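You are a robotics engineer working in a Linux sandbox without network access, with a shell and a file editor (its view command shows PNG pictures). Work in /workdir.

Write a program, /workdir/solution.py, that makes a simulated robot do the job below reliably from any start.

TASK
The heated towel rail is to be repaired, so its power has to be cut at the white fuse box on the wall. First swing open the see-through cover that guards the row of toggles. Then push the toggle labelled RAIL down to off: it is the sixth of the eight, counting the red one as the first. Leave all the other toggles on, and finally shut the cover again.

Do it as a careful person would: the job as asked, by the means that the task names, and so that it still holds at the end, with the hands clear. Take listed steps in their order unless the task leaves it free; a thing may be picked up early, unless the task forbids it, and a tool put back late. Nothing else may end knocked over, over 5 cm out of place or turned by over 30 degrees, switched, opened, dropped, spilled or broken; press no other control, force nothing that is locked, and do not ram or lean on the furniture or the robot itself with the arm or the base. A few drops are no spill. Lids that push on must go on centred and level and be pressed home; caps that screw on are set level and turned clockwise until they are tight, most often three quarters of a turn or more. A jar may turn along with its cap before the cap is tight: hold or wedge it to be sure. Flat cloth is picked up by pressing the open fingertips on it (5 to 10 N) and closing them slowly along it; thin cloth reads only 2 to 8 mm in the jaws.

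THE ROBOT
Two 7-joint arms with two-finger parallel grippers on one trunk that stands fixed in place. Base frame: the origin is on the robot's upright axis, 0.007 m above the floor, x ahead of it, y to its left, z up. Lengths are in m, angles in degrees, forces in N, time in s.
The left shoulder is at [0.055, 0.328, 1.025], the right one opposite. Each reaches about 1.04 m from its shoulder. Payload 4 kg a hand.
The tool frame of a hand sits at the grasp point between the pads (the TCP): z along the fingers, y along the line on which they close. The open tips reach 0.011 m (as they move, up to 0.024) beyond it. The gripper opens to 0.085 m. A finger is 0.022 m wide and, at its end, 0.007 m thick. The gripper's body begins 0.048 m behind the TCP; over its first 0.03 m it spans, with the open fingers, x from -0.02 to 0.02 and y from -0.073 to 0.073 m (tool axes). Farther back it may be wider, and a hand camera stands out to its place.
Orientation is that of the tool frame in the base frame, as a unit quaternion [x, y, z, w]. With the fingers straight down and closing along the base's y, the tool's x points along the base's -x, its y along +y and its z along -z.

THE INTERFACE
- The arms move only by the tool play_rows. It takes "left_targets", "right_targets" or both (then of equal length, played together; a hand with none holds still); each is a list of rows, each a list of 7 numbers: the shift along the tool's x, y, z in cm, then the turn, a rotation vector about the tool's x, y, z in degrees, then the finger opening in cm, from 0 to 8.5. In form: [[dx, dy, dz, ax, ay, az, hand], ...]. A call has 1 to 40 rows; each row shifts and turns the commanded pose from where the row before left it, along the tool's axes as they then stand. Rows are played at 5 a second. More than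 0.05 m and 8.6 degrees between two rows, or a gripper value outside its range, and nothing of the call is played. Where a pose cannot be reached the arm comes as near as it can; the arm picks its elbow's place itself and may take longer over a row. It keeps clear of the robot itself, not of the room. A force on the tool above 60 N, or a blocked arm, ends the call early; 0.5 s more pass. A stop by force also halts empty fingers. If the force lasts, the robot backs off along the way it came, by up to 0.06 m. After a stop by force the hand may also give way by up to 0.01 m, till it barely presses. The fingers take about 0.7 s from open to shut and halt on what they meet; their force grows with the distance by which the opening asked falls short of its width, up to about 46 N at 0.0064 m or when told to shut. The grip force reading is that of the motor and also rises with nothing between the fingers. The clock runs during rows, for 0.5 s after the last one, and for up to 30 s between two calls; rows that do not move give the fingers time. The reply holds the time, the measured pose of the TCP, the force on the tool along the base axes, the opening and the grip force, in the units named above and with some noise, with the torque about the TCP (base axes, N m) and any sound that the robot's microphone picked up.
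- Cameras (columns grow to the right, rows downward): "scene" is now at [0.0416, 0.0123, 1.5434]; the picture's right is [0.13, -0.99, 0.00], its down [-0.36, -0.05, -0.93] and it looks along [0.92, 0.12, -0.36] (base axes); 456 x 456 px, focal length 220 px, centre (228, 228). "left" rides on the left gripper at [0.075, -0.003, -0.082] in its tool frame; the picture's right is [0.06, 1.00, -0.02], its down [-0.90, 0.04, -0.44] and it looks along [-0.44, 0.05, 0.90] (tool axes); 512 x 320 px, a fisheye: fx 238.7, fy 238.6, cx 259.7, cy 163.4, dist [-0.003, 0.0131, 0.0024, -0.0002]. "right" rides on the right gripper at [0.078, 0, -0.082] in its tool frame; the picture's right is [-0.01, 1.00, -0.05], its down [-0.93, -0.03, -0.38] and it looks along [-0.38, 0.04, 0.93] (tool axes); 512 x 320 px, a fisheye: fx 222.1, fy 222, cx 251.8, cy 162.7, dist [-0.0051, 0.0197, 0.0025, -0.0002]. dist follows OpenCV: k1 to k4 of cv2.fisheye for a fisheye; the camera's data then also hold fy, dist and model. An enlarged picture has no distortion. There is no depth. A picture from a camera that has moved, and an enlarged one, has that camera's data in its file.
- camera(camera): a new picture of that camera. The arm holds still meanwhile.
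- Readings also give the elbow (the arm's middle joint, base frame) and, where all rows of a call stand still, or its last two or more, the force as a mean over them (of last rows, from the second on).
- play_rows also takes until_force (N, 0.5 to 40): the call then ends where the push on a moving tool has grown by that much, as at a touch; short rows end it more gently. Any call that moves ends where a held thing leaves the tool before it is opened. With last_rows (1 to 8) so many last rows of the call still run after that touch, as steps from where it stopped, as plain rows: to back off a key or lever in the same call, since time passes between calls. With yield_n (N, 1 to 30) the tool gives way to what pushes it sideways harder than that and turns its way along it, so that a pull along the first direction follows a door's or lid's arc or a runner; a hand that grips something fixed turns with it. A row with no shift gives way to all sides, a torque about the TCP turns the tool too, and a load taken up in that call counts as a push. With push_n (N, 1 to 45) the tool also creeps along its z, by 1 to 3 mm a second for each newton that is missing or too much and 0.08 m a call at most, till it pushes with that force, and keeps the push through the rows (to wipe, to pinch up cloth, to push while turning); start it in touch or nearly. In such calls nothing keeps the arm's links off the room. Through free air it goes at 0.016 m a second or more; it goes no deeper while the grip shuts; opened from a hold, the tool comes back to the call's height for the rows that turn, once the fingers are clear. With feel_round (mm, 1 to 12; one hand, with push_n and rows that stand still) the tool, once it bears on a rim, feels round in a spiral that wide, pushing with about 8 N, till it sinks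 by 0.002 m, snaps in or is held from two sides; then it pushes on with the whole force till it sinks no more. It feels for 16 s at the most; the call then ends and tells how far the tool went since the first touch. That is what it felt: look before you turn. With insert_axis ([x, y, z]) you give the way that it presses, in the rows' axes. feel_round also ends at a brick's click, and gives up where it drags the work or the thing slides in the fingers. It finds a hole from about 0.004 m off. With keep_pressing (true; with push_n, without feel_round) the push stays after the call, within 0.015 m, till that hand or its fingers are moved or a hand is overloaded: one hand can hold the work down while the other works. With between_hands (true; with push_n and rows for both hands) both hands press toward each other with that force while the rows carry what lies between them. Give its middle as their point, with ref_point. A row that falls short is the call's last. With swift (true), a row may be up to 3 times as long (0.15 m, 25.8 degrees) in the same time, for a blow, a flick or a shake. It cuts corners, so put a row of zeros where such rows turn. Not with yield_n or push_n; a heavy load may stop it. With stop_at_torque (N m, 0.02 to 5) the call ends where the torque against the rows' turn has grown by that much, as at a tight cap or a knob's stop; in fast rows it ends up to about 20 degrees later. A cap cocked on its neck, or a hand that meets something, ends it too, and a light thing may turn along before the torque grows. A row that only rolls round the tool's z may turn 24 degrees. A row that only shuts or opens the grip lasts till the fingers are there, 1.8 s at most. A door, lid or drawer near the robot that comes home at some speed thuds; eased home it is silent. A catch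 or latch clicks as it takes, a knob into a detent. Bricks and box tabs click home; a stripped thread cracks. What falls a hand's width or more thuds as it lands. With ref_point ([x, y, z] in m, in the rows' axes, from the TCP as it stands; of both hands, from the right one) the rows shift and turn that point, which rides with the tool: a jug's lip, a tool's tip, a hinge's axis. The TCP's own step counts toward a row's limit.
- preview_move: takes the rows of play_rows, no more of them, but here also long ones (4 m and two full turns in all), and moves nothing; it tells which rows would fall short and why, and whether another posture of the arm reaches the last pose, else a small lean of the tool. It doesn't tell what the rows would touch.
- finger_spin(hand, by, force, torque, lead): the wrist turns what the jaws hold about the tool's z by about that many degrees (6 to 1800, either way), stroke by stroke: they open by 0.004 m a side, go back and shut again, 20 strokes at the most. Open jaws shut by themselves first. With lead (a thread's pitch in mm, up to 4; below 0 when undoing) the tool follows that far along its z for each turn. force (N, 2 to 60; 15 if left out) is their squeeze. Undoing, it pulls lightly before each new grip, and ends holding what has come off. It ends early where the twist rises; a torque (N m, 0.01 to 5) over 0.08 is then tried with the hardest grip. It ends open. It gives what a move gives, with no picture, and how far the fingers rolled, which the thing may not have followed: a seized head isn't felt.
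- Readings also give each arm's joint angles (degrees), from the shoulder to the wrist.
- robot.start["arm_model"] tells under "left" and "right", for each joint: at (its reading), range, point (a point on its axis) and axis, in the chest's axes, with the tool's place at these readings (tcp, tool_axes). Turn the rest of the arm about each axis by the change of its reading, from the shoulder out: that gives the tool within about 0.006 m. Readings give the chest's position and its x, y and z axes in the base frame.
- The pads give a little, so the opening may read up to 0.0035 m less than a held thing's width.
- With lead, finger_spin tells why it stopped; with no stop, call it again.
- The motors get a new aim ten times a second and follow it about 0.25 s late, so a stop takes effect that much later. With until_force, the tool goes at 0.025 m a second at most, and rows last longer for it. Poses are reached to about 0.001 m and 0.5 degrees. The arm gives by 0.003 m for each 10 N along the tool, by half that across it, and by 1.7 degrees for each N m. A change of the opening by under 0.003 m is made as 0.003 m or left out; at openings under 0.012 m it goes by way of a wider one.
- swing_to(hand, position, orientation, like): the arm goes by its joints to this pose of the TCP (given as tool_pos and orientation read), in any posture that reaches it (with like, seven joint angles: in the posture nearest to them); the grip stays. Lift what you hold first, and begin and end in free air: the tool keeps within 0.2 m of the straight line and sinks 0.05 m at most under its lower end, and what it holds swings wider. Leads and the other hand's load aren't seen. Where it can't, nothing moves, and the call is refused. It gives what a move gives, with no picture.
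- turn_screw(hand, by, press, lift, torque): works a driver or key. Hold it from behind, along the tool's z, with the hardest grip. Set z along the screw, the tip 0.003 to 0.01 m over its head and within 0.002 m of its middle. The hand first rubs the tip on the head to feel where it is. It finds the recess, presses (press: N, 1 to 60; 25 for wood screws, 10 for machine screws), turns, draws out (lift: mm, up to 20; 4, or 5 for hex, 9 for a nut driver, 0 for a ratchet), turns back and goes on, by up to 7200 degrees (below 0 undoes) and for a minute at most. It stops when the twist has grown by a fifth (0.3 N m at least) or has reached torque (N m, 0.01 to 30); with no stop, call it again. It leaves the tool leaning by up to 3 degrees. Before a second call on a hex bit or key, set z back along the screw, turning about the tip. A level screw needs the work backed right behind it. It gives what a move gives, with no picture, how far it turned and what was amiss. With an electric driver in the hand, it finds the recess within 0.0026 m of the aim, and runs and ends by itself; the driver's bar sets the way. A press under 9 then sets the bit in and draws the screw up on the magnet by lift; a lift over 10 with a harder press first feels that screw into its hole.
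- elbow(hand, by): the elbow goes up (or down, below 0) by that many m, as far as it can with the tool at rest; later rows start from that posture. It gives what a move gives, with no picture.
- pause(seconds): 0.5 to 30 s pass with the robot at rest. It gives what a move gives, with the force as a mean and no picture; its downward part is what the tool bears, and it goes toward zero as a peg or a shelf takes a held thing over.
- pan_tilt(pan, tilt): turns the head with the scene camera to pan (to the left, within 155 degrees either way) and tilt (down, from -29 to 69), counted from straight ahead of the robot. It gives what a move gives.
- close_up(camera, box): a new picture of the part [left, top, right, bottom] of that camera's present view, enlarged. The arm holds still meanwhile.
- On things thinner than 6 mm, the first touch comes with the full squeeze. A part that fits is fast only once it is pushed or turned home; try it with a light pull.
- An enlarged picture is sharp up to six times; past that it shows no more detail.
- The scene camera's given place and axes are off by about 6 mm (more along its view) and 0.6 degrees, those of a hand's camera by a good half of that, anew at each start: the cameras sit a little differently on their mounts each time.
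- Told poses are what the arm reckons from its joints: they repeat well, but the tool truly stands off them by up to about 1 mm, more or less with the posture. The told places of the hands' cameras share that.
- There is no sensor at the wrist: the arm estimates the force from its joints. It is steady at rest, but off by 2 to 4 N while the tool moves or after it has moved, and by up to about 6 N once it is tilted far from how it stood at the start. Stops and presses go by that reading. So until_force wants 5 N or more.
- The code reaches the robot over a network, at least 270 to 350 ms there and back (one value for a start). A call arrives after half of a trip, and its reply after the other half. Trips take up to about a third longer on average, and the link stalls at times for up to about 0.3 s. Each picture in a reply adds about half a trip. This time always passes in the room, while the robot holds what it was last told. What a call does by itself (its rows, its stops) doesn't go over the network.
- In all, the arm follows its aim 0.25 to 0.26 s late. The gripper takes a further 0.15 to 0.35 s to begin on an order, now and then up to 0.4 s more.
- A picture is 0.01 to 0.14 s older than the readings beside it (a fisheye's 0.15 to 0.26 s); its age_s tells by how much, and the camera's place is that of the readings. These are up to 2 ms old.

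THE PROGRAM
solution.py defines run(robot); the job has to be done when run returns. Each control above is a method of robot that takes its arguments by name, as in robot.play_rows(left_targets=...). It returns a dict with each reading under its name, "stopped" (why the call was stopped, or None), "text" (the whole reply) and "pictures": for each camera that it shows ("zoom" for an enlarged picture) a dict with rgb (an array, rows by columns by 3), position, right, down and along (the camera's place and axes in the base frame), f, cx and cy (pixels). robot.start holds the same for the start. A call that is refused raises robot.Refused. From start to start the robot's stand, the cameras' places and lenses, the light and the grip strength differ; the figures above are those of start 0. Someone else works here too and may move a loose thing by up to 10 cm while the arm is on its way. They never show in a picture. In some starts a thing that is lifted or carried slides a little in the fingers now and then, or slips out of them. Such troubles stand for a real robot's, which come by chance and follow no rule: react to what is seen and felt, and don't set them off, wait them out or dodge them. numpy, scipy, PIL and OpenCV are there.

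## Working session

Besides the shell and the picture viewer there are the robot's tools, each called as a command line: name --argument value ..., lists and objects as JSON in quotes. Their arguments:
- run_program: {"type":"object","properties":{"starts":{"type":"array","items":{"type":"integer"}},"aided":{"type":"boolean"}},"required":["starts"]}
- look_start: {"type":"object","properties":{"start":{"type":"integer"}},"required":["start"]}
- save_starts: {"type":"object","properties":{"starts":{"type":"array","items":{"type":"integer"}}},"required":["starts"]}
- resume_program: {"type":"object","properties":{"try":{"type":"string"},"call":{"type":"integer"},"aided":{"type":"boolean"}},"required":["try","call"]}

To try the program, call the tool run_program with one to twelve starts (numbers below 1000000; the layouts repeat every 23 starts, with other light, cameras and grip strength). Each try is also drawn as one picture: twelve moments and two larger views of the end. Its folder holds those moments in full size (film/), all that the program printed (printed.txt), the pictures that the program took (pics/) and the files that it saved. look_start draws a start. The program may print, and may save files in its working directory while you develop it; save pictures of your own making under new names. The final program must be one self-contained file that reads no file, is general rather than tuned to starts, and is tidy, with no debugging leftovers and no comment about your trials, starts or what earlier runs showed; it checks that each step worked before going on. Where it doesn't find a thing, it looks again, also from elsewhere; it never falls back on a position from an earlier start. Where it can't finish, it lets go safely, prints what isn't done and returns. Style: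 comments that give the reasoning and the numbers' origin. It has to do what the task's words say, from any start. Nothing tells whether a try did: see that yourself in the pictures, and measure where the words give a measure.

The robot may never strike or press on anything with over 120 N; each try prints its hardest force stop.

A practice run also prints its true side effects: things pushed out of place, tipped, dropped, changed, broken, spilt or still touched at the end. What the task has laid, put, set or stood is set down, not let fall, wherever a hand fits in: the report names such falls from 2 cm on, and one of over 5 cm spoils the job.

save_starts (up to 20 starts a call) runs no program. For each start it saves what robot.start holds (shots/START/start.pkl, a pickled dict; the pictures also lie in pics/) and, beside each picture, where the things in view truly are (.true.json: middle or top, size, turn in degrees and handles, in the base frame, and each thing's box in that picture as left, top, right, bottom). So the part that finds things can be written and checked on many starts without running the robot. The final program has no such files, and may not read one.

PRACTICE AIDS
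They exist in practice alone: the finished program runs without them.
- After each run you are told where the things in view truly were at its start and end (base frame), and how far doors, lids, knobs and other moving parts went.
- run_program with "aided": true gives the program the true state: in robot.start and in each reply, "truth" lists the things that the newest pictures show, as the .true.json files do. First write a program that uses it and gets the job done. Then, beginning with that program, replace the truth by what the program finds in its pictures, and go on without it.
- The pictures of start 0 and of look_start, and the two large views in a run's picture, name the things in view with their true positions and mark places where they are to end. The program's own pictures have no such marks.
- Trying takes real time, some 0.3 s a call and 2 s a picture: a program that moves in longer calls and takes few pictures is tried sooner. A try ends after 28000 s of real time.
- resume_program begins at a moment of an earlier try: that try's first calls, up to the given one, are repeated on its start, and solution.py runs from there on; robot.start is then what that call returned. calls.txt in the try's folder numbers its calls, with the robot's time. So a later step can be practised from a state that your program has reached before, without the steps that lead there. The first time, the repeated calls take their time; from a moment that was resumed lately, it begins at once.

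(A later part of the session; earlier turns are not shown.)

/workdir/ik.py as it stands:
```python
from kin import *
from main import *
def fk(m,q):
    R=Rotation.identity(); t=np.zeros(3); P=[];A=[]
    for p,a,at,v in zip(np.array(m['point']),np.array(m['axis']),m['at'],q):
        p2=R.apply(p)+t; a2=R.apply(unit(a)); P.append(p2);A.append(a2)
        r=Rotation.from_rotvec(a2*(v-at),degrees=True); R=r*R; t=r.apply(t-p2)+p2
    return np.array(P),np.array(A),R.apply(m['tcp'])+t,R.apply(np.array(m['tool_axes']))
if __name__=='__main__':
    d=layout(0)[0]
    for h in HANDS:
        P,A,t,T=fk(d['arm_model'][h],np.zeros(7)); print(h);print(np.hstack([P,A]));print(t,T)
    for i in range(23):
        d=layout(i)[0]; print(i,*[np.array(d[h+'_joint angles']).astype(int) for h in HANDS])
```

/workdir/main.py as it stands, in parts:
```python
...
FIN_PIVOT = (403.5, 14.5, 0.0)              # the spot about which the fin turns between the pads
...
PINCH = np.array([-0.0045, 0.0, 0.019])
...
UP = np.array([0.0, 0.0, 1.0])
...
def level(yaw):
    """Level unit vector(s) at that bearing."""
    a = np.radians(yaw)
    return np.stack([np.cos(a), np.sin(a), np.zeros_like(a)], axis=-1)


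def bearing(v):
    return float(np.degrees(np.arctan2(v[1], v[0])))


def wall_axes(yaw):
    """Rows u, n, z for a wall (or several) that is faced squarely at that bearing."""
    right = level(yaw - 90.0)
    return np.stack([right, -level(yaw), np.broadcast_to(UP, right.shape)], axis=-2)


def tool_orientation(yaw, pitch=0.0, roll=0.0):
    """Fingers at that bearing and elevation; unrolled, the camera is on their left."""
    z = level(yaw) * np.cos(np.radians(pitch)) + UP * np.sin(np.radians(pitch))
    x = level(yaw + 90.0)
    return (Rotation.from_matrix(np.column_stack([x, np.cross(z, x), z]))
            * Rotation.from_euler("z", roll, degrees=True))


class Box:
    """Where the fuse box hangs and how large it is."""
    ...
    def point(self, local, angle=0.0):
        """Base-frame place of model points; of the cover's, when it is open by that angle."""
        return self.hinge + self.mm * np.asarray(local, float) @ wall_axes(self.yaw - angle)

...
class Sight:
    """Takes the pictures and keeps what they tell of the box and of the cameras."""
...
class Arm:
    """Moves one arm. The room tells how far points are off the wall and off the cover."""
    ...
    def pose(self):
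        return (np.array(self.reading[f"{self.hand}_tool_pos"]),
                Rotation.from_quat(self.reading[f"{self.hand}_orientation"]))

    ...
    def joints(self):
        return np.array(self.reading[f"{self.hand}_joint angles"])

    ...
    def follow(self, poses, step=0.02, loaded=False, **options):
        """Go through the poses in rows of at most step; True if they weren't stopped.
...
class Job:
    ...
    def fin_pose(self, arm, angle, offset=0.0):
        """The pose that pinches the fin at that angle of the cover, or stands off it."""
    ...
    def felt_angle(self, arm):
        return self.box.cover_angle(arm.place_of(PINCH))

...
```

```bash
cd /workdir && python3 st.py 020; grep -n -E "stopped|blocked" runs/020_start63/log.txt | cut -c1-330; cat mc1.txt
```

```text
48(L2) t 314.0 sw 4 dq [3, 9] ref 0 tf 0 oor 0 mg 19 el 165 F 10 M TTTTTTTTT take TTT sw TTT push T clk 1 cov ('-0.5', '0.73') tog 0.57
50(L4) t 299.4 sw 33 dq [8, 8] ref 0 tf 0 oor 0 mg 10 el 133 F 9 M FTTTTTTTTT take TT sw TT push T clk 1 cov ('-0.3', '0.78') tog 0.58
54(L8) t 303.4 sw 23 dq [11, 11] ref 0 tf 0 oor 0 mg 12 el 132 F 12 M TTTTTTTTT take TT sw TT push T clk 1 cov ('-0.3', '0.82') tog 0.65
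57(L11) t 341.3 sw 6 dq [2, 3] ref 0 tf 0 oor 0 mg 22 el 242 F 8 M TTTTTTTTT take TTTT sw TTTT push T clk 1 cov ('-0.3', '0.73') tog 0.39
62(L16) t 205.7 sw 0 dq [] ref 0 tf 0 oor 0 mg 17 el 570 F 12 M TTTTT take TT sw TT push T clk 1 cov ('-0.4', '0.68') tog 0.61
63(L17) t 197.9 sw 0 dq [] ref 0 tf 0 oor 0 mg 17 el 574 F 11 M TTTTT take TT sw TT push T clk 1 cov ('-0.3', '0.73') tog 0.67
67(L21) t 294.3 sw 7 dq [7, 13] ref 0 tf 0 oor 0 mg 16 el 179 F 8 M TTTTTTTTT take TTT sw TTT push T clk 1 cov ('-0.3', '0.69') tog 0.62
56:   l 10  t 92.3 [4.6, 422.2, -1.0] F [-1.0, 4.0, -0.0] w 0.0424 q [57, -54, 51, 30, 24, 77, -50] el [246, 728, -233] None None stopped in row 10 (left hand): the force on the tool passed its limit at 89 N (the readings are from after the
77:   l 18 18 t 130.6 [282.7, 2.8, -29.1] F [-3.0, 2.0, 1.0] w 0.026 q [84, -25, 92, 73, -15, 17, -50] el [359, 571, -105] None None stopped in row 13 (left hand): the force on the tool changed by as much as was asked; the commanded pose now l
78:   l 17 29 t 133.4 [281.2, 2.1, -33.2] F [-5.0, 0.0, 2.0] w 0.0264 q [83, -27, 90, 75, -15, 14, -48] el [347, 574, -111] None None stopped in row 10 (left hand): the force on the tool changed by as much as was asked; the commanded pose now l
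105:   l 23 12 t 184.7 [396.4, 31.0, -0.1] F [-7.0, 4.0, 5.0] w 0.0424 q [77, -26, 70, 76, 7, 21, -72] el [356, 595, -108] None None heard: click stopped in row 14 (left hand): the force on the tool changed by as much as was asked; the commanded pose now l
106:KEYS [("left joints allow a turn about the tool's z of", [290.0, -150.0]), ('heard', 'click'), ('stops so far', '1, the hardest at 89 N'), ('stopped in row 14 (left hand)', "the force on the tool changed by as much as was asked; the commanded pose now lies on the row's line, as far along as the tool got")] 1
(s1.02 D0.86 a26 y-38)100 ok sw8 [4, 4] mg15 q6:27 el0.40 j24 [ 46  98 257  91 138] llllrrrrLRLR [(2, 95), (0, 77)] 46s
(s0.98 D0.94 a39 y-3)101 ok sw3 [4, 0] mg20 q6:16 el0.56 j19 [429 100 526 286 114] llllLLL [(0, 95), (7, 45)] 31s
(s1.01 D0.95 a32 y-42)102 ok sw9 [4, 4] mg14 q6:12 el0.45 j17 [168  96 203 169 138] llllrrrrLRLR [(10, 95), (0, 69)] 51s
(s0.96 D0.84 a45 y-40)103 ok sw4 [4, 0] mg21 q6:9 el0.58 j10 [499 101 394 197 142] llllLLL [(0, 95), (0, 61)] 30s
(s1.03 D0.85 a28 y-47)104 ok sw9 [4, 4] mg7 q6:15 el0.35 j18 [ 90  92 239  80 141] llllrrrrRLRLR [(6, 95), (0, 76)] 56s
(s1.08 D0.83 a37 y-46)105 ok sw20 [4, 4] mg7 q6:23 el0.38 j17 [170 102 237  62 137] llllrrrrLRLR [(2, 95), (0, 60)] 58s
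(s0.93 D0.83 a36 y-38)106 ok sw6 [4, 0] mg20 q6:10 el0.61 j30 [503  95 367 197 157] llllLLL [(0, 95), (0, 73)] 39s
(s1.00 D0.90 a42 y-45)107 ok sw4 [4, 0] mg18 q6:22 el0.57 j16 [542 105 393 195 155] llllLLL [(0, 95), (0, 61)] 44s
(s1.02 D0.83 a33 y-49)108 ok sw6 [4, 4] mg16 q6:17 el0.35 j13 [141 107 231 186 138] llllrrrrLRL [(0, 95), (0, 71)] 62s
(s1.05 D0.94 a33 y-44)109 ok sw5 [4, 4] mg18 q6:12 el0.42 j15 [188 100 236 157 137] llllrrrrRLRLR [(16, 95), (0, 64)] 80s
(s1.00 D0.93 a37 y-4)110 ok sw5 [4, 0] mg22 q6:9 el0.56 j21 [541 105 412 206 113] llllLLL [(0, 95), (9, 46)] 38s
(s0.95 D0.90 a40 y-41)111 ok sw7 [4, 0] mg12 q6:15 el0.60 j10 [515 100 364 200 157] llllLLL [(0, 95), (0, 66)] 48s
(s1.06 D0.95 a25 y-51)112 ok sw6 [4, 4] mg18 q6:9 el0.47 j23 [253  99 203 149 151] llllrrrrRLRLR [(29, 95), (0, 76)] 86s
(s0.94 D0.83 a39 y-1)113 ok sw7 [4, 0] mg22 q6:15 el0.48 j25 [428  97 445 202  91] llllLLL [(0, 95), (0, 61)] 46s
(s0.94 D0.88 a41 y-43)114 ok sw6 [4, 0] mg21 q6:5 el0.61 j16 [513  99 420 287 157] llllLLL [(0, 95), (0, 66)] 52s
(s1.02 D0.90 a44 y-52)115 ok sw17 [4, 4] mg7 q6:29 el0.37 j14 [ 99 101 272 176 154] llllrrrrLRL [(0, 95), (0, 58)] 74s
(s1.06 D0.97 a47 y-45)116 the toggle is out of reach sw8 [4, 4] mg4 q6:16 el0.40 j13 [ 72 152 145 158 136] llllrrrr [(5, 85), (0, 30)] 37s
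(s0.95 D0.91 a33 y-45)117 ok sw3 [4, 4] mg14 q6:20 el0.41 j19 [140  97 315 196 157] llllrrrrLRL [(0, 95), (0, 75)] 75s
(s1.07 D0.86 a30 y-45)118 ok sw7 [4, 4] mg8 q6:13 el0.40 j12 [171 101 233  99 137] llllrrrrLRLR [(12, 95), (0, 68)] 76s
(s1.04 D0.95 a28 y-41)119 ok sw3 [4, 4] mg14 q6:20 el0.47 j20 [244  93 231 163 156] llllrrrrRLRLR [(16, 95), (0, 71)] 85s
(s0.93 D0.85 a40 y-44)120 ok sw5 [4, 0] mg10 q6:3 el0.61 j20 [504  95 382 202 157] llllLLL [(0, 95), (0, 69)] 53s
(s0.97 D0.95 a38 y-44)121 ok sw5 [4, 4] mg12 q6:26 el0.41 j16 [129  98 297 200 157] llllrrrrLRL [(0, 95), (0, 65)] 69s
(s0.95 D0.87 a30 y-40)122 ok sw7 [4, 4] mg14 q6:4 el0.41 j38 [147  97 289 192 157] llllrrrrLRL [(0, 95), (0, 79)] 63s
(s0.93 D0.85 a29 y-50)123 ok sw9 [4, 4] mg14 q6:10 el0.40 j26 [152  95 192 189 158] llllrrrrLRL [(0, 95), (0, 84)] 60s
(s1.05 D0.97 a42 y2)124 ok sw2 [4, 0] mg17 q6:37 el0.47 j21 [367 109 435 196 108] llllLLL [(0, 95)] 42s
(s1.00 D0.88 a29 y-51)125 ok sw7 [4, 4] mg10 q6:9 el0.39 j17 [156  95 204 123 138] llllrrrrLRLR [(7, 95), (0, 78)] 59s
(s1.07 D0.82 a48 y-50)126 ok sw4 [4, 0] mg18 q6:25 el0.51 j16 [519 112 358 200 142] llllLLL [(0, 93), (0, 44)] 43s
(s0.95 D0.86 a46 y-48)127 ok sw5 [4, 0] mg20 q6:12 el0.58 j16 [504 100 396 270 154] llllLLL [(0, 95), (0, 62)] 45s
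(s1.00 D0.88 a34 y-51)128 ok sw7 [4, 4] mg11 q6:24 el0.36 j16 [  0  94 208 159 138] llllrrrrLRLR [(1, 95), (0, 72)] 56s
(s0.96 D0.96 a46 y-41)129 ok sw4 [4, 0] mg8 q6:13 el0.58 j18 [440  98 362 197 154] llllLLL [(0, 95), (0, 54)] 47s
(s0.93 D0.86 a34 y-41)130 ok sw6 [4, 0] mg21 q6:2 el0.60 j24 [508  98 337 229 158] llllLLL [(0, 95), (0, 74)] 47s
(s1.02 D0.90 a28 y-6)131 ok sw12 [4, 0] mg23 q6:14 el0.50 j34 [552 106 403 210 115] llllLLL [(0, 95), (0, 65)] 38s
(s1.05 D0.94 a45 y-40)132 ok sw3 [4, 0] mg18 q6:19 el0.54 j17 [536 107 436 235 149] llllLLL [(0, 92), (0, 39)] 48s
(s1.00 D0.87 a38 y-44)133 ok sw5 [4, 4] mg10 q6:18 el0.36 j13 [129 105 266 202 135] llllrrrrLRL [(0, 95), (0, 65)] 53s
(s1.00 D0.90 a43 y-48)134 ok sw5 [4, 0] mg18 q6:27 el0.55 j18 [535 105 397 200 156] llllLLL [(0, 95), (0, 60)] 43s
(s0.96 D0.96 a48 y-49)135 ok sw2 [4, 0] mg24 q6:13 el0.55 j19 [485 100 405 204 155] llllLLL [(0, 93), (0, 53)] 41s
(s0.93 D0.83 a34 y-40)136 ok sw7 [4, 0] mg24 q6:7 el0.59 j38 [505  96 327 202 158] llllLLL [(0, 95), (0, 76)] 38s
(s0.96 D0.88 a39 y-45)137 ok sw6 [4, 0] mg21 q6:15 el0.61 j16 [523  99 362 210 157] llllLLL [(0, 95), (0, 67)] 42s
(s1.05 D0.91 a47 y-40)138 ok sw4 [4, 0] mg12 q6:31 el0.52 j15 [493 107 419 197 140] llllLLL [(0, 94), (0, 40)] 42s
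(s1.01 D0.83 a27 y-39)139 ok sw16 [4, 4] mg14 q6:25 el0.40 j14 [158 103 231 200 146] llllrrrrLRL [(0, 95), (0, 77)] 53s
(s1.02 D0.93 a30 y-44)140 ok sw6 [4, 4] mg15 q6:27 el0.48 j17 [211  89 223 146 157] llllrrrrRLRLR [(11, 95), (0, 71)] 61s
(s1.08 D0.81 a29 y-44)141 ok sw21 [4, 4] mg16 q6:29 el0.35 j23 [177  94 240  24 137] llllrrrrRLRLR [(10, 95), (0, 67)] 58s
(s0.94 D0.92 a47 y4)142 ok sw5 [4, 0] mg27 q6:10 el0.46 j23 [287  96 390 193 102] llllLLL [(0, 95)] 32s
(s1.08 D0.90 a40 y3)143 ok sw0 [4, 0] mg17 q6:20 el0.43 j10 [456 110 572 334  98] llllLLL [(0, 95)] 36s
(s0.93 D0.86 a27 y-48)144 ok sw11 [4, 4] mg15 q6:0 el0.38 j24 [148  98 194 196 138] llllrrrrLRL [(0, 95), (0, 86)] 49s
(s0.96 D0.96 a30 y-40)145 ok sw6 [4, 4] mg14 q6:15 el0.49 j14 [161  91 233 182 138] llllrrrrLRLR [(6, 95), (0, 75)] 56s
(s0.98 D0.88 a33 y-39)146 ok sw2 [4, 4] mg14 q6:8 el0.45 j17 [141 103 309 211 138] llllrrrrLRL [(0, 95), (0, 71)] 48s
(s1.05 D0.92 a38 y-41)147 ok sw5 [4, 4] mg11 q6:18 el0.38 j11 [132  98 219 146 136] llllrrrrLRLR [(4, 95), (0, 58)] 54s
(s1.01 D0.94 a40 y-2)148 ok sw5 [4, 0] mg18 q6:12 el0.52 j15 [406 103 564 334 107] llllLLL [(0, 95), (22, 24)] 32s
(s0.96 D0.85 a42 y-46)149 ok sw5 [4, 0] mg21 q6:17 el0.61 j22 [523 101 379 243 155] llllLLL [(0, 95), (0, 65)] 35s
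(s1.07 D0.94 a33 y-42)150 ok sw4 [4, 4] mg12 q6:22 el0.41 j17 [206  93 250 159 155] llllrrrrRLRLR [(17, 95), (0, 63)] 59s
(s0.98 D0.93 a41 y-45)151 ok sw7 [4, 4] mg6 q6:25 el0.31 j17 [  0 102 258 209 138] llllrrrrLRL [(0, 95), (0, 62)] 48s
(s0.96 D0.82 a37 y-44)152 ok sw2 [4, 0] mg19 q6:9 el0.61 j24 [522  98 319 198 157] llllLLL [(0, 95), (0, 71)] 36s
(s1.01 D0.83 a45 y-2)153 ok sw1 [4, 0] mg16 q6:19 el0.42 j9 [427 106 607 248  77] llllLLL [(0, 95), (0, 43)] 30s
(s1.03 D0.84 a30 y-39)154 ok sw12 [4, 4] mg15 q6:16 el0.41 j28 [170 107 275 194 132] llllrrrrLRL [(0, 95), (0, 72)] 47s
(s1.05 D0.87 a40 y-49)155 ok sw18 [4, 4] mg9 q6:36 el0.38 j16 [142  99 217 130 125] llllrrrrLRLR [(2, 95), (0, 59)] 53s
(s0.92 D0.83 a27 y-48)156 ok sw12 [4, 4] mg14 q6:6 el0.39 j24 [167  97 166 183 142] llllrrrrLRL [(0, 95), (0, 88)] 46s
(s1.06 D0.88 a30 y-2)157 ok sw6 [4, 0] mg23 q6:12 el0.56 j17 [575 110 413 204 101] llllLLL [(0, 95), (6, 58)] 31s
(s1.04 D0.91 a39 y3)158 ok sw0 [4, 0] mg18 q6:12 el0.45 j10 [430 109 563 334  99] llllLLL [(0, 95)] 33s
```

```bash
cd /workdir && sed -n 44,66p runs/020_start63/log.txt | cut -c1-260; grep -B8 -A3 "SWING left [89]" runs/020_start62/log.txt runs/020_start67/log.txt runs/016_start17/log.txt runs/019_start42/log.txt -h | cut -c1-170; cat runs/020_start63/calls.txt | sed -n 50,60p | cut -c1-300; ls runs/020_start63/film
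```

```text
   l 4  t 67.7 [455.7, 236.8, -182.2] F [-1.0, 2.0, 1.0] w 0.0852 q [35, -26, 28, 86, 14, 71, -92] el [417, 704, -109] None None
   l 4  t 69.3 [420.8, 203.6, -91.9] F [-3.0, 2.0, 0.0] w 0.0852 q [37, -32, 31, 87, 16, 52, -88] el [388, 726, -129] None None
   l 4  t 71.0 [385.3, 170.1, -0.4] F [-1.0, 3.0, -1.0] w 0.0852 q [45, -35, 39, 88, 18, 28, -84] el [355, 719, -140] None None
TRAVEL ok left 0.0 2.7s
   l 5  t 72.8 [392.8, 86.3, 0.9] F [-4.0, 4.0, -1.0] w 0.0684 q [61, -27, 55, 82, 15, 23, -81] el [360, 647, -113] None None
   l 14 10 t 76.3 [398.4, 30.0, -0.1] F [-4.0, 2.0, -0.0] w 0.0684 q [77, -25, 69, 77, 16, 20, -80] el [358, 594, -106] None None
   l 1  t 78.7 [397.7, 29.9, 0.2] F [-3.0, 1.0, 9.0] w 0.0424 q [78, -26, 69, 76, 16, 21, -80] el [354, 593, -109] None None
TAKE left True
   l 8  t 81.1 [396.2, 49.5, 0.1] F [-1.0, 1.0, 0.0] w 0.0424 q [74, -29, 64, 77, 15, 23, -78] el [339, 608, -117] None None
   l 9  t 83.7 [362.9, 187.0, 0.1] F [-3.0, -1.0, 2.0] w 0.0424 q [43, -37, 39, 88, 18, 29, -83] el [354, 733, -147] None None
   l 10  t 86.6 [277.1, 316.4, -0.2] F [2.0, 2.0, 9.0] w 0.0424 q [17, -43, 29, 91, 21, 34, -87] el [431, 823, -175] None None
   l 10  t 89.5 [138.9, 398.9, -0.3] F [3.0, 3.0, 4.0] w 0.0424 q [37, -55, 41, 68, 24, 57, -68] el [316, 818, -237] None None
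   l 10  t 92.3 [4.6, 422.2, -1.0] F [-1.0, 4.0, -0.0] w 0.0424 q [57, -54, 51, 30, 24, 77, -50] el [246, 728, -233] None None stopped in row 10 (left hand): the force on the tool passed its limit at 89 N (the readings are from after the
SWING left 92.0 True felt 87.2 true None
   l 1  t 93.7 [3.0, 416.2, -2.0] F [-4.0, 3.0, -1.0] w 0.068 q [57, -54, 52, 31, 25, 76, -50] el [245, 728, -234] None None
   l 14  t 98.1 [-5.3, 560.7, 0.3] F [-3.0, 2.0, -2.0] w 0.068 q [33, -54, 50, 46, 27, 66, -57] el [333, 827, -232] None None
   l 4  t 100.5 [71.0, 524.2, -51.8] F [-5.0, 2.0, -0.0] w 0.068 q [24, -51, 48, 59, 25, 70, -61] el [383, 844, -217] None None
   l 4  t 102.1 [146.6, 486.7, -104.8] F [-4.0, 4.0, 0.0] w 0.068 q [17, -48, 43, 70, 24, 75, -65] el [421, 844, -199] None None
   l 4  t 104.4 [221.7, 451.3, -156.6] F [-2.0, 2.0, -1.0] w 0.068 q [12, -43, 38, 79, 22, 81, -68] el [451, 829, -175] None None
   l 4  t 106.0 [298.0, 414.8, -209.9] F [-2.0, 2.0, 0.0] w 0.068 q [10, -37, 30, 87, 19, 85, -74] el [471, 803, -151] None None
   l 4  t 107.6 [374.8, 376.7, -261.3] F [-2.0, 1.0, 1.0] w 0.068 q [9, -29, 23, 93, 14, 87, -81] el [481, 758, -120] None None
   l 4  t 109.3 [450.1, 341.2, -314.7] F [-2.0, 1.0, 0.0] w 0.068 q [10, -18, 17, 96, 8, 88, -86] el [492, 691, -90] None None
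   l 4  t 110.9 [525.8, 303.1, -366.6] F [-1.0, -1.0, 1.0] w 0.068 q [13, -4, 13, 95, 1, 89, -90] el [511, 597, -71] None None
   l 1  t 80.2 [397.8, 29.3, 0.5] F [0.0, 1.0, 3.0] w 0.0428 q [62, -24, 62, 76, 5, 24, -73] el [375, 587, -122] None None
TAKE left True
   l 8  t 82.7 [396.3, 49.7, 0.4] F [1.0, -1.0, -1.0] w 0.0428 q [60, -27, 57, 77, 8, 26, -74] el [359, 602, -131] None None
   l 8  t 85.4 [364.3, 183.9, 0.3] F [0.0, -2.0, 3.0] w 0.0428 q [28, -35, 34, 85, 10, 33, -79] el [391, 720, -160] None None
   l 10  t 88.3 [279.8, 312.5, 0.2] F [4.0, -0.0, 5.0] w 0.0428 q [6, -42, 27, 87, 15, 39, -83] el [462, 794, -191] None None
   l 10  t 91.4 [145.8, 395.3, 0.2] F [2.0, -0.0, 8.0] w 0.0428 q [25, -51, 42, 66, 17, 57, -66] el [359, 796, -235] None None
   l 10  t 94.3 [-4.7, 421.6, 0.6] F [4.0, 6.0, 10.0] w 0.0428 q [54, -49, 56, 18, 23, 84, -48] el [260, 677, -226] None None
   l 1  t 95.4 [-4.2, 421.7, 0.7] F [-1.0, 3.0, 7.0] w 0.0428 q [54, -50, 56, 19, 23, 83, -48] el [260, 682, -226] None None
SWING left 90.0 True felt 88.6 true None
   l 1  t 97.3 [-4.2, 421.6, 0.6] F [-1.0, 1.0, -1.0] w 0.0685 q [54, -50, 56, 19, 23, 83, -48] el [261, 681, -226] None None
   l 14  t 101.0 [-19.1, 558.8, -3.6] F [1.0, -0.0, -0.0] w 0.0685 q [26, -51, 55, 43, 26, 63, -58] el [355, 790, -232] None None
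   l 4  t 103.5 [61.7, 522.0, -57.8] F [1.0, 1.0, -0.0] w 0.0685 q [16, -49, 49, 58, 26, 69, -61] el [406, 810, -225] None None
--
   l 12 10 t 145.0 [392.8, 100.9, -0.6] F [1.0, 2.0, -0.0] w 0.0684 q [48, 43, 72, 27, -94, 42, -55] el [562, 612, -164] None None
   l 1  t 147.3 [393.0, 101.6, 0.1] F [-3.0, 1.0, 5.0] w 0.0418 q [48, 43, 72, 27, -94, 42, -55] el [562, 612, -163] None None
TAKE left True
   l 9  t 150.0 [339.3, 229.1, -0.2] F [-4.0, -2.0, -1.0] w 0.0418 q [46, 29, 65, 53, -107, 61, -23] el [554, 690, -105] None None
   l 9  t 152.6 [252.7, 333.4, -0.3] F [-1.0, -3.0, 3.0] w 0.0418 q [43, 21, 70, 65, -103, 64, -17] el [551, 739, -81] None None
   l 9  t 155.3 [131.8, 402.2, -0.2] F [4.0, -2.0, 1.0] w 0.0418 q [24, 26, 67, 59, -108, 69, -19] el [491, 733, -94] None None
   l 9  t 158.0 [1.0, 423.6, -0.5] F [8.0, 2.0, -1.0] w 0.0418 q [-13, 45, 57, 13, -122, 69, -39] el [311, 770, -176] None None
   l 1  t 159.0 [1.3, 423.9, -0.5] F [2.0, -2.0, 4.0] w 0.0418 q [-12, 45, 57, 15, -121, 69, -38] el [315, 767, -173] None None
SWING left 90.0 True felt 87.8 true None
   l 1  t 161.0 [1.6, 423.6, -0.4] F [2.0, -1.0, 0.0] w 0.068 q [-12, 45, 56, 15, -121, 69, -38] el [316, 767, -173] None None
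   l 14  t 164.8 [-14.2, 566.3, -0.5] F [2.0, 0.0, -2.0] w 0.068 q [-7, 32, 61, 46, -114, 77, -23] el [387, 784, -115] None None
   l 4  t 167.2 [56.7, 594.7, -72.0] F [1.0, 1.0, -4.0] w 0.068 q [10, 22, 74, 61, -90, 83, -27] el [470, 777, -82] None None
--
   l 1  t 79.6 [397.4, 29.9, 0.3] F [-2.0, -2.0, 5.0] w 0.0425 q [77, -26, 68, 77, 20, 20, -84] el [353, 592, -108] 0.0 0.0149
TAKE left True
   l 8  t 82.2 [395.6, 49.3, 0.2] F [-0.0, -3.0, 8.0] w 0.0425 q [74, -29, 63, 79, 20, 22, -82] el [338, 607, -117] 2.9 0.0149
   l 9  t 85.0 [362.4, 187.1, 0.5] F [2.0, -3.0, 1.0] w 0.0425 q [42, -37, 37, 89, 22, 29, -87] el [356, 732, -146] 23.0 0.0149
   l 10  t 87.9 [274.4, 317.9, 0.5] F [3.0, -2.0, 3.0] w 0.0425 q [16, -43, 28, 91, 26, 35, -92] el [437, 820, -173] 46.0 0.0149
   l 10  t 91.0 [135.1, 399.5, 0.3] F [2.0, -6.0, 2.0] w 0.0425 q [35, -54, 40, 71, 27, 54, -71] el [326, 820, -233] 68.9 0.0149
   l 10  t 94.0 [-17.9, 421.1, 0.1] F [6.0, 1.0, 7.0] w 0.0425 q [63, -52, 51, 19, 30, 83, -47] el [238, 694, -221] 90.8 0.0149
   l 1  t 95.0 [-18.2, 421.2, 0.1] F [0.0, -5.0, 1.0] w 0.0425 q [62, -53, 51, 21, 30, 82, -48] el [239, 698, -222] 90.8 0.0149
SWING left 92.0 True felt 90.5 true 90.8
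   l 1  t 97.6 [-18.1, 421.3, 0.0] F [-0.0, -3.0, 1.0] w 0.0684 q [62, -53, 51, 20, 30, 82, -48] el [239, 697, -222] 90.6 0.0149
   l 14  t 101.2 [-35.2, 559.7, 1.5] F [1.0, -4.0, 1.0] w 0.0684 q [37, -54, 51, 43, 33, 64, -58] el [319, 811, -229] 90.6 0.0149
   l 4  t 103.7 [44.9, 521.9, -50.6] F [0.0, -2.0, -1.0] w 0.0684 q [27, -52, 47, 58, 32, 69, -64] el [367, 833, -217] 90.6 0.0149
--
   l 5  t 188.8 [330.9, 296.4, -0.7] F [4.0, -1.0, -0.0] w 0.0683 q [49, 17, 59, 70, -98, 57, -12] el [572, 771, -55] None None
   l 14 10 t 192.4 [334.3, 237.7, -0.2] F [3.0, -0.0, 0.0] w 0.0683 q [44, 26, 58, 59, -102, 58, -18] el [555, 716, -79] None None
   l 1  t 194.3 [333.6, 238.3, 0.4] F [1.0, -2.0, 6.0] w 0.0408 q [44, 26, 58, 59, -103, 58, -17] el [556, 717, -78] None None
TAKE left True
   l 9  t 197.0 [247.1, 337.0, 0.2] F [3.0, -4.0, 6.0] w 0.0408 q [40, 18, 60, 68, -100, 60, -13] el [548, 765, -58] None None
   l 9  t 199.8 [126.4, 402.5, 0.4] F [6.0, -2.0, 1.0] w 0.0408 q [22, 24, 61, 61, -106, 68, -16] el [490, 747, -75] None None
   l 9  t 202.6 [-9.2, 420.5, 0.5] F [7.0, -7.0, 9.0] w 0.0413 q [-12, 45, 54, 17, -119, 69, -35] el [315, 768, -161] None None
   l 1  t 203.7 [-8.1, 420.9, 0.4] F [2.0, -3.0, 4.0] w 0.0413 q [-11, 45, 53, 19, -119, 69, -34] el [319, 765, -159] None None
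SWING left 91.0 True felt 89.1 true None
   l 1  t 205.6 [-8.8, 421.2, 0.6] F [2.0, -1.0, 1.0] w 0.0683 q [-11, 45, 53, 19, -119, 69, -34] el [317, 766, -158] None None
   l 14  t 209.3 [-25.6, 566.2, 1.8] F [1.0, -2.0, 1.0] w 0.0689 q [-9, 32, 57, 47, -113, 77, -21] el [382, 791, -102] None None
   l 4  t 211.6 [48.1, 594.8, -66.4] F [1.0, -0.0, 1.0] w 0.0683 q [7, 21, 68, 62, -89, 82, -25] el [467, 790, -66] None None
50 83.7 s play_rows
51 86.6 s play_rows
52 89.5 s play_rows
53 92.3 s play_rows
54 93.7 s play_rows
55 98.1 s play_rows
56 100.5 s play_rows
57 102.1 s play_rows
58 104.4 s play_rows
59 106.0 s play_rows
60 107.6 s play_rows
00_0s.png
01_2s.png
02_20s.png
03_39s.png
04_60s.png
05_79s.png
06_98s.png
07_111s.png
08_133s.png
09_153s.png
10_185s.png
11_199s.png
```

View /workdir/runs/020_start63/film.png

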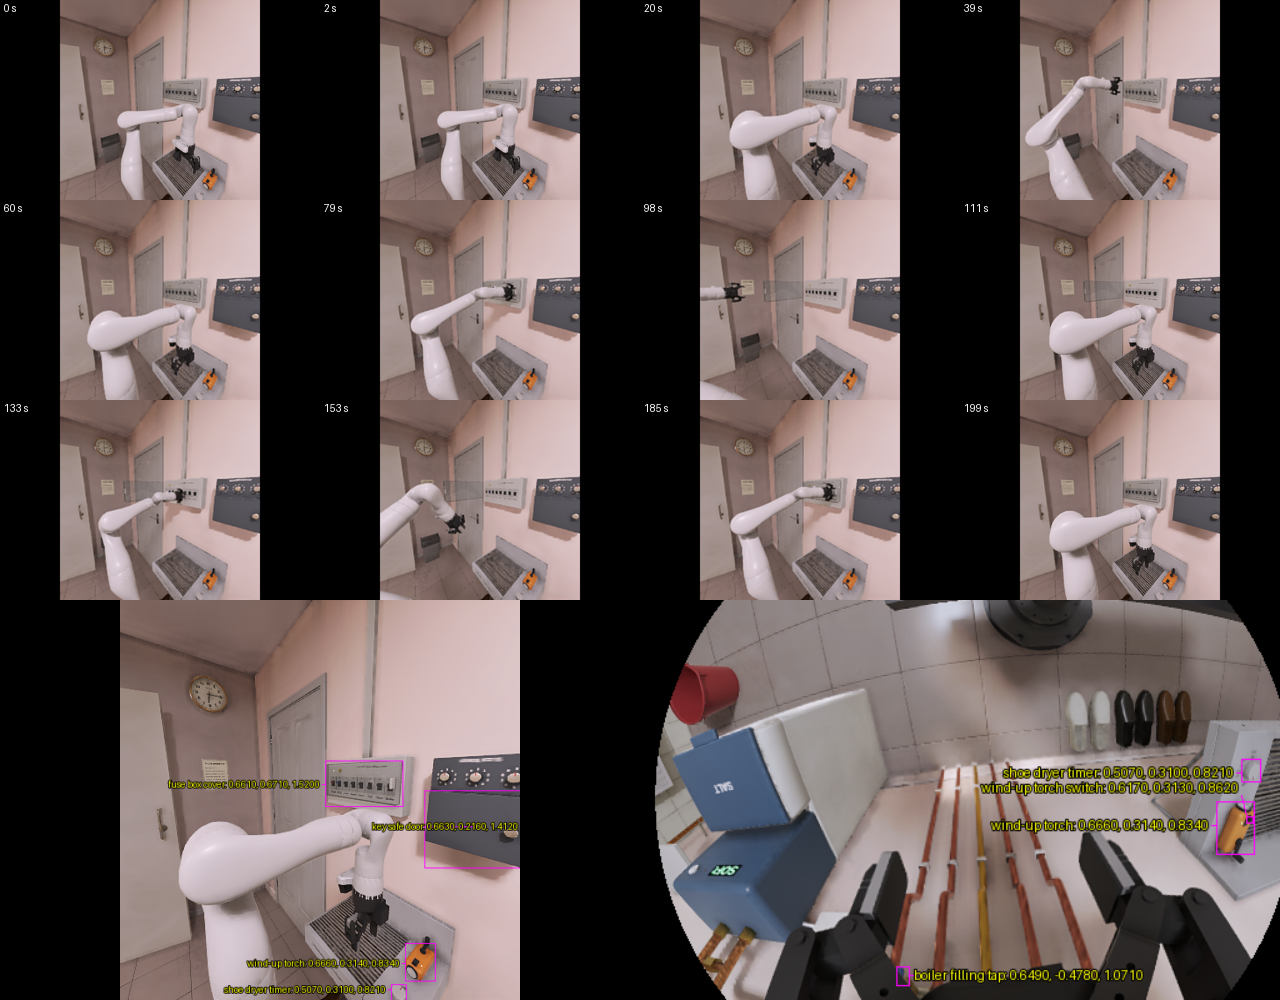

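```bash
cd /workdir && python3 - <<'EOF'
import pickle
D=pickle.load(open('runs/020_start63/data.pkl','rb'))
b=[d for d in D if d[0]=='measure'][-1][3]
print(b)
t=open('main.py').read()+'''

def run(robot):
    job=Job.__new__(Job); job.sight=Sight(robot); job.sight.box=Box(%r,%r,%r)
    import pickle
    st=dict(robot.start)
    if 'arm_model' not in st: print('no model',list(st))
    st['pictures']={'left':robot.camera(camera='left')['pictures']['left']}
    class R:
        start=st; Refused=robot.Refused
        def __getattr__(s,n): return getattr(robot,n)
    arm=Arm(R(),'left',job); job.arms=[arm]; arm.jaws=0.0; job.angle=job.felt_angle(arm); b=job.box
    print('felt',job.angle)
    p=job.fin_pose(arm,69.0); r=level(b.yaw-69-90); wider=(arm.pose[0]-p[0])@r; print('wider',wider)
    for a in (75,80,83,85,86,87,88,89,90,91,92):
        p=job.fin_pose(arm,a,wider*level(b.yaw-a-90))
        arm.follow([p],0.01,loaded=True); rd=arm.reading
        print(a,'head %%.1f'%%(bearing(arm.pose[1].apply(UP))-b.yaw),'err',np.round(1000*(arm.pose[0]-p[0])@wall_axes(b.yaw).T,1),'F',np.round(wall_axes(b.yaw)@rd['left_force']),'M',rd['left_moment'],'q4',arm.joints[3],rd['stopped'],[x.get('now') for x in rd.get('truth',[]) if x['name']=='fuse box cover'])
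    robot.close_up(camera='left',box=[130,60,390,320])
'''%(list(map(float,b[0])),b[1],b[2])
open('solution.py','w').write(t)
EOF
```

```text
(array([0.65435828, 0.90167155, 1.52032206]), 1.3166943458064995, 1.065122787249676)
```

resume_program --try "020_start63" --call 52 --aided true

```text
start 63: the program ran to its end; ended at 104 s after 13 calls; force stops 0; side effects: fuses door is still touched; picture: runs/021_start63/film.png
truly, at the start (base frame, m): fuse box cover middle [0.661, 0.671, 1.52], turned to 0.0 degrees (shut 0.0, open 110.0); boiler filling tap middle [0.649, -0.478, 1.071], turned to -0.0 degrees (shut 0.0, open 90.0); shoe dryer timer middle [0.507, 0.31, 0.821], turned to 0.0 degrees (shut 0.0, open 180.0); wind-up torch switch middle [0.617, 0.313, 0.862], slid to 0.0 (shut 0.0, open 0.015); wind-up torch middle [0.666, 0.314, 0.834], turned -89.0 degrees; key safe door middle [0.663, 0.216, 1.412], turned to 0.0 degrees (shut 0.0, open 110.0); torch crank middle [0.714, 0.315, 0.874], turned to -0.0 degrees (shut 0.0, open 360.0)
truly, at the end (base frame, m): fuse box cover middle [0.423, 0.895, 1.52], turned to 90.2 degrees (shut 0.0, open 110.0); towel rail breaker middle [0.676, 0.599, 1.508], slid to 0.0149 (shut 0.0, open 0.015); boiler filling tap middle [0.649, -0.478, 1.071], turned to -0.0 degrees (shut 0.0, open 90.0)
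truly, parts that move: fuse box cover turns from 0 (shut) to 110 (open) degrees: 0 at the start, 0 to 90.2 on the way, 90.2 at the end; boiler filling tap turns from 0 (shut) to 90 (open) degrees: -0 at the start, -0 to -0 on the way, -0 at the end; shoe dryer timer turns from 0 (shut) to 180 (open) degrees: 0 at the start, 0 to 0 on the way, 0 at the end; wind-up torch switch slides from 0 (shut) to 15 (open) mm: 0 at the start, 0 to 0 on the way, 0 at the end; key safe door turns from 0 (shut) to 110 (open) degrees: 0 at the start, 0 to 0 on the way, 0 at the end; torch crank turns from 0 (shut) to 360 (open) degrees: -0 at the start, -0 to -0 on the way, -0 at the end; key safe left wheel turns from 0 (shut) to 324 (open) degrees: 0 at the start, 0 to 0 on the way, 0 at the end; key safe middle wheel turns from 0 (shut) to 324 (open) degrees: 0 at the start, 0 to 0 on the way, 0 at the end
felt 67.82934441501176
wider 0.0015687579238716565
75 head 14.8 err [ 2.2 -1.2 -0.5] F [ 3. -2.  3.] M [-0.06, -0.1, -3.31] q4 62.1 None [75.0]
80 head 13.8 err [ 5.4 -1.7 -0.5] F [ 1. -6.  3.] M [-0.31, -0.3, -3.73] q4 53.3 None [79.6]
83 head 15.7 err [ 7.4 -1.6 -0.6] F [  4. -14.  -1.] M [1.48, -4.83, -2.3] q4 51.3 None [82.3]
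85 head 15.5 err [10.1 -1.4 -0.5] F [ 7. -7.  0.] M [-0.65, 0.32, -5.27] q4 47.9 None [83.8]
86 head 15.7 err [14.3 -1.6 -0.5] F [ 8.  8. -2.] M [-1.25, 0.31, -5.67] q4 47.4 None [84.2]
87 head 15.3 err [15.7 -1.2 -0.7] F [ 9. 16. -1.] M [-1.5, 0.34, -5.65] q4 45.4 None [85.0]
88 head 14.8 err [14.5 -0.8 -0.6] F [ 8. 16.  0.] M [-1.17, 0.28, -5.76] q4 41.7 None [86.1]
89 head 14.1 err [14.5 -0.6 -0.8] F [ 9. 13. -1.] M [-1.18, 0.1, -5.38] q4 37.9 None [87.1]
90 head 13.6 err [15.  -0.2 -0.6] F [ 8. 27. -0.] M [-1.38, 0.09, -5.73] q4 34.3 None [88.1]
91 head 13.0 err [15.3  0.3 -0.8] F [ 7. 28. -0.] M [-1.95, 0.37, -5.81] q4 29.8 None [89.0]
92 head 12.5 err [16.6  0.7 -0.7] F [ 7. 16. -0.] M [-1.38, 0.14, -5.26] q4 24.9 None [89.9]
```

```bash
cd /workdir && ls runs/021_start63/pics | tail -5; cat slip.py; python3 slip.py 016 | head -60
```

```text
069_left.json
069_left.png
083_zoom.json
083_zoom.png
import re,sys,glob
from ik import *
for f in sorted(sum([glob.glob('runs/%s*/log.txt'%a) for a in sys.argv[1:]],[])):
    k=int(f.split('start')[1].split('/')[0]); d,p,R,yaw,now=layout(k%23); L={h[0]:Linkage(d,h) for h in HANDS}
    bx=[x for x in pickle.load(open(f.replace('log.txt','data.pkl'),'rb')) if x[0]=='measure'][-1][3]; b=Box(*bx)
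    ls=open(f).read().split('\n'); out=None
    for i,line in enumerate(ls[:-1]):
        if ls[i+1].startswith('TAKE') and 'True' in ls[i+1]: out=[];F0=None
        if out is None: continue
        if line.startswith('SWING'): print(f[5:-8].replace('_start',':'),line.split()[1][0],' | '.join(out[:-1])); out=None; continue
        m=re.match(r'\s+([lr]) \d+ (\d*) t \S+ (\[.*?\]) F (\[.*?\]) w (\S+) q (\[.*?\]) (?:el \[.*?\] )?(\S+)',line)
        if not m: continue
        T=L[m[1]].places(np.array([eval(m[6])])+.5*np.sign(eval(m[6])))[3][0]; h=bearing(T.apply(UP))-b.yaw; T=tool_orientation(b.yaw+h); P=b.point(eval(m[3]))
        a=float(m[7]) if m[7]!='None' else b.cover_angle(P+T.apply(PINCH))
        x=T.inv().apply(b.point((406,15.5,0),a)-P)*1000; F=np.array(eval(m[4])); F0=F if F0 is None else F0; F=F-F0; c,s=np.cos(np.radians(a)),np.sin(np.radians(a))
        out.append('%.0f/%.0f (%.0f,%.0f)'%(a,a+h,x[0],x[2])+(' r%.0f t%.0f'%(F[0]*c+F[1]*s,F[1]*c-F[0]*s) if out else '')+(' LOST' if float(m[5])<.03 else ''))
016:13 l 15/7 (-6,17) | 35/34 (-5,18) r-2 t-1 | 55/63 (-4,19) r1 t-1 | 74/89 (-4,19) r-3 t-2 | 94/103 (-4,19) r-2 t-2
016:13 l 94/105 (-5,16) | 71/89 (-5,18) r2 t2 | 48/55 (-7,16) r-6 t2 | 26/20 (-9,16) r-2 t1 | 3/-4 (-11,15) r1 t1 | -0/-7 (-11,15) r1 t3
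016:17 l 0/-5 (-8,16) | 3/-4 (-8,15) r2 t-1 | 23/22 (-5,15) r3 t-2 | 46/66 (-2,16) r3 t-4 | 69/85 (-1,17) r-2 t-5 | 91/103 (-0,17) r3 t-8
016:17 l 90/107 (-2,17) | 69/87 (-3,17) r-4 t2 | 47/68 (-4,17) r-1 t1 | 25/26 (-6,17) r-5 t-1 | 3/-4 (-7,17) r-4 t-1 | -0/-7 (-7,16) r-3 t3
016:18 l 16/-5 (-6,17) | 36/15 (-5,17) r-4 t-3 | 55/43 (-4,18) r-1 t-4 | 74/73 (-2,18) r-7 t-4 | 94/97 (-2,19) r-0 t-5
016:18 l 94/100 (-3,17) | 72/73 (-4,18) r6 t4 | 48/34 (-6,18) r5 t3 | 25/3 (-7,19) r3 t3 | 14/-5 (-8,19) r3 t2
016:18 l 26/4 (-7,18) | 14/-4 (-8,18) r2 t-1
016:18 l 26/4 (-8,17) | 14/-5 (-8,18) r-2 t1
016:18 l 26/3 (-6,16) | 15/-5 (-7,16) r0 t-2
016:18 l 26/3 (-7,15) | 15/-4 (-9,16) r2 t-3
016:18 l 26/3 (-6,17) | 3/-5 (-6,18) r-1 t0 | -0/-6 (-6,17) r0 t4
016:8 l 0/9 (-7,18) | 3/8 (-6,18) r-2 t1 | 23/19 (-6,18) r-2 t1 | 46/53 (-5,19) r-2 t-1 | 69/86 (-5,18) r-2 t-1 | 92/106 (-5,18) r-2 t-1
016:8 l 92/107 (-5,16) | 69/87 (-5,17) r1 t3 | 47/57 (-6,18) r4 t2 | 25/22 (-7,18) r-1 t3 | 2/8 (-6,18) r3 t2 | -0/5 (-6,18) r3 t4
```

View /workdir/runs/021_start63/pics/083_zoom.png

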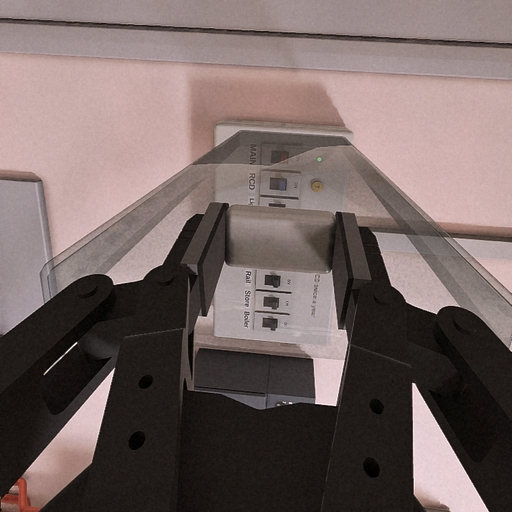

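View /workdir/runs/021_start63/film.png

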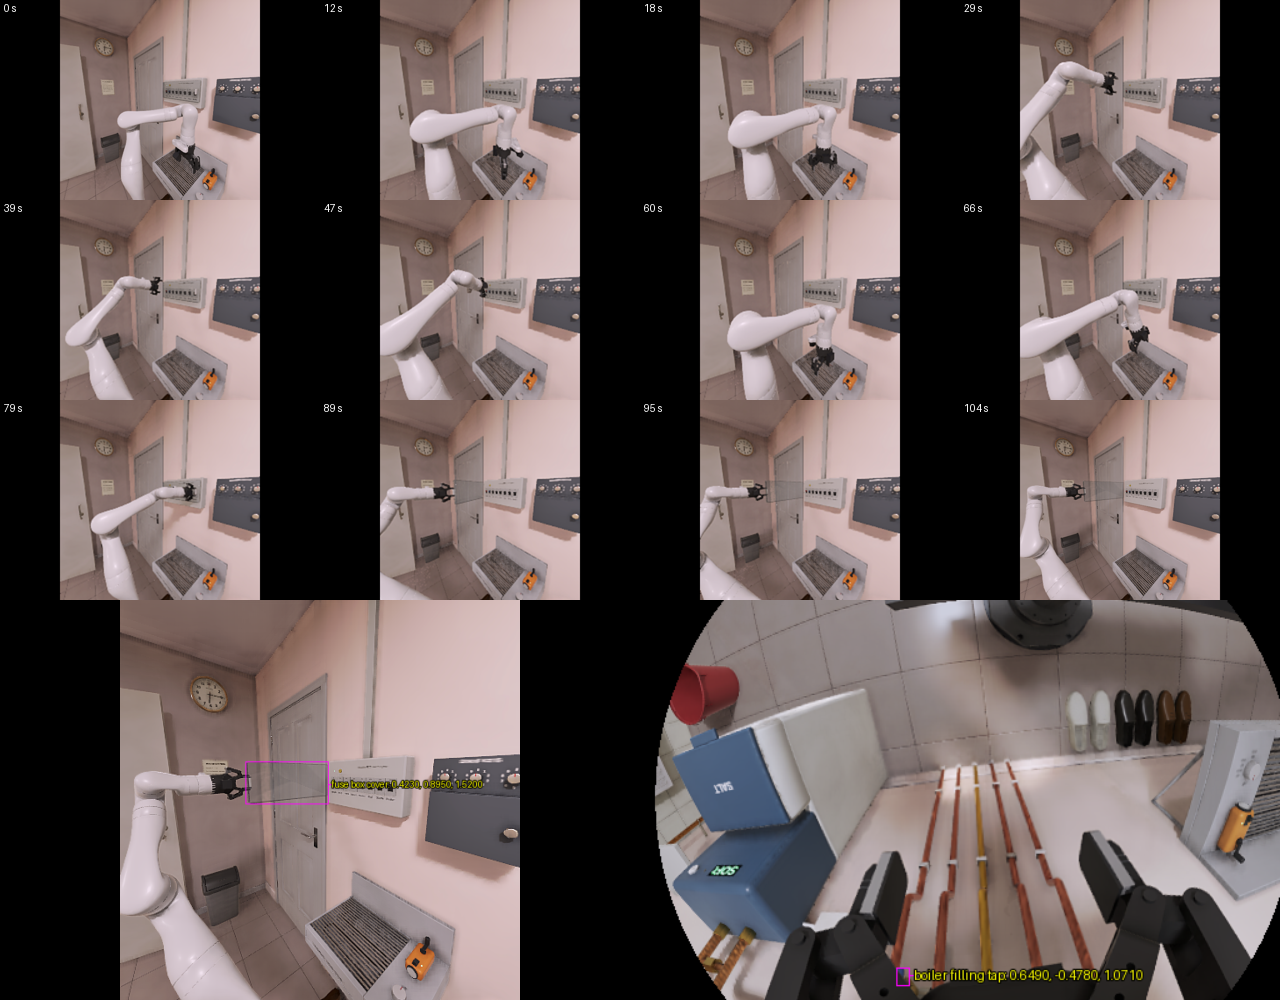

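```bash
cd /workdir && python3 - <<'EOF'
s=open('solution.py').read()
a=s.index("    for a in (75,80,83")
open('exp_head.py','w').write(s[s.rindex("\n\ndef run(robot):"):a]+'''
    def P(a,h):
        f=tool_orientation(b.yaw+h); return b.point(FIN_PIVOT,a)+wider*level(b.yaw-a-90)-f.apply(PINCH),f
    def show(tag,p):
        rd=arm.reading; now=[x.get('now') for x in rd.get('truth',[]) if x['name']=='fuse box cover'][0]; h=bearing(arm.pose[1].apply(UP))-b.yaw
        x=arm.pose[1].inv().apply(b.point([FIN_PIVOT,(418,2,0)],now)-arm.pose[0])*1000
        print(tag,'cmd %.1f'%(bearing(p[1].apply(UP))-b.yaw),'head %.1f'%h,'lean %.1f'%(h+now),'err',np.round(1000*(arm.pose[0]-p[0])@wall_axes(b.yaw).T,1)[:2],'F',np.round(wall_axes(b.yaw)@rd['left_force']),'Mz',rd['left_moment'][2],'pivot',x[0,::2].round(1),'edge',x[1,::2].round(1),(rd['stopped'] or ''),now)
''')
open('solution.py','w').write(open('main.py').read()+open('exp_head.py').read()+'''
    for h in (15,10,5,0,5,10,15,19,22,25,28,31,34,37,31,25,20):
        p=P(72,h); arm.follow([p],0.01,loaded=True); show(72,p)
''')
EOF
```

```text
(no output)
```

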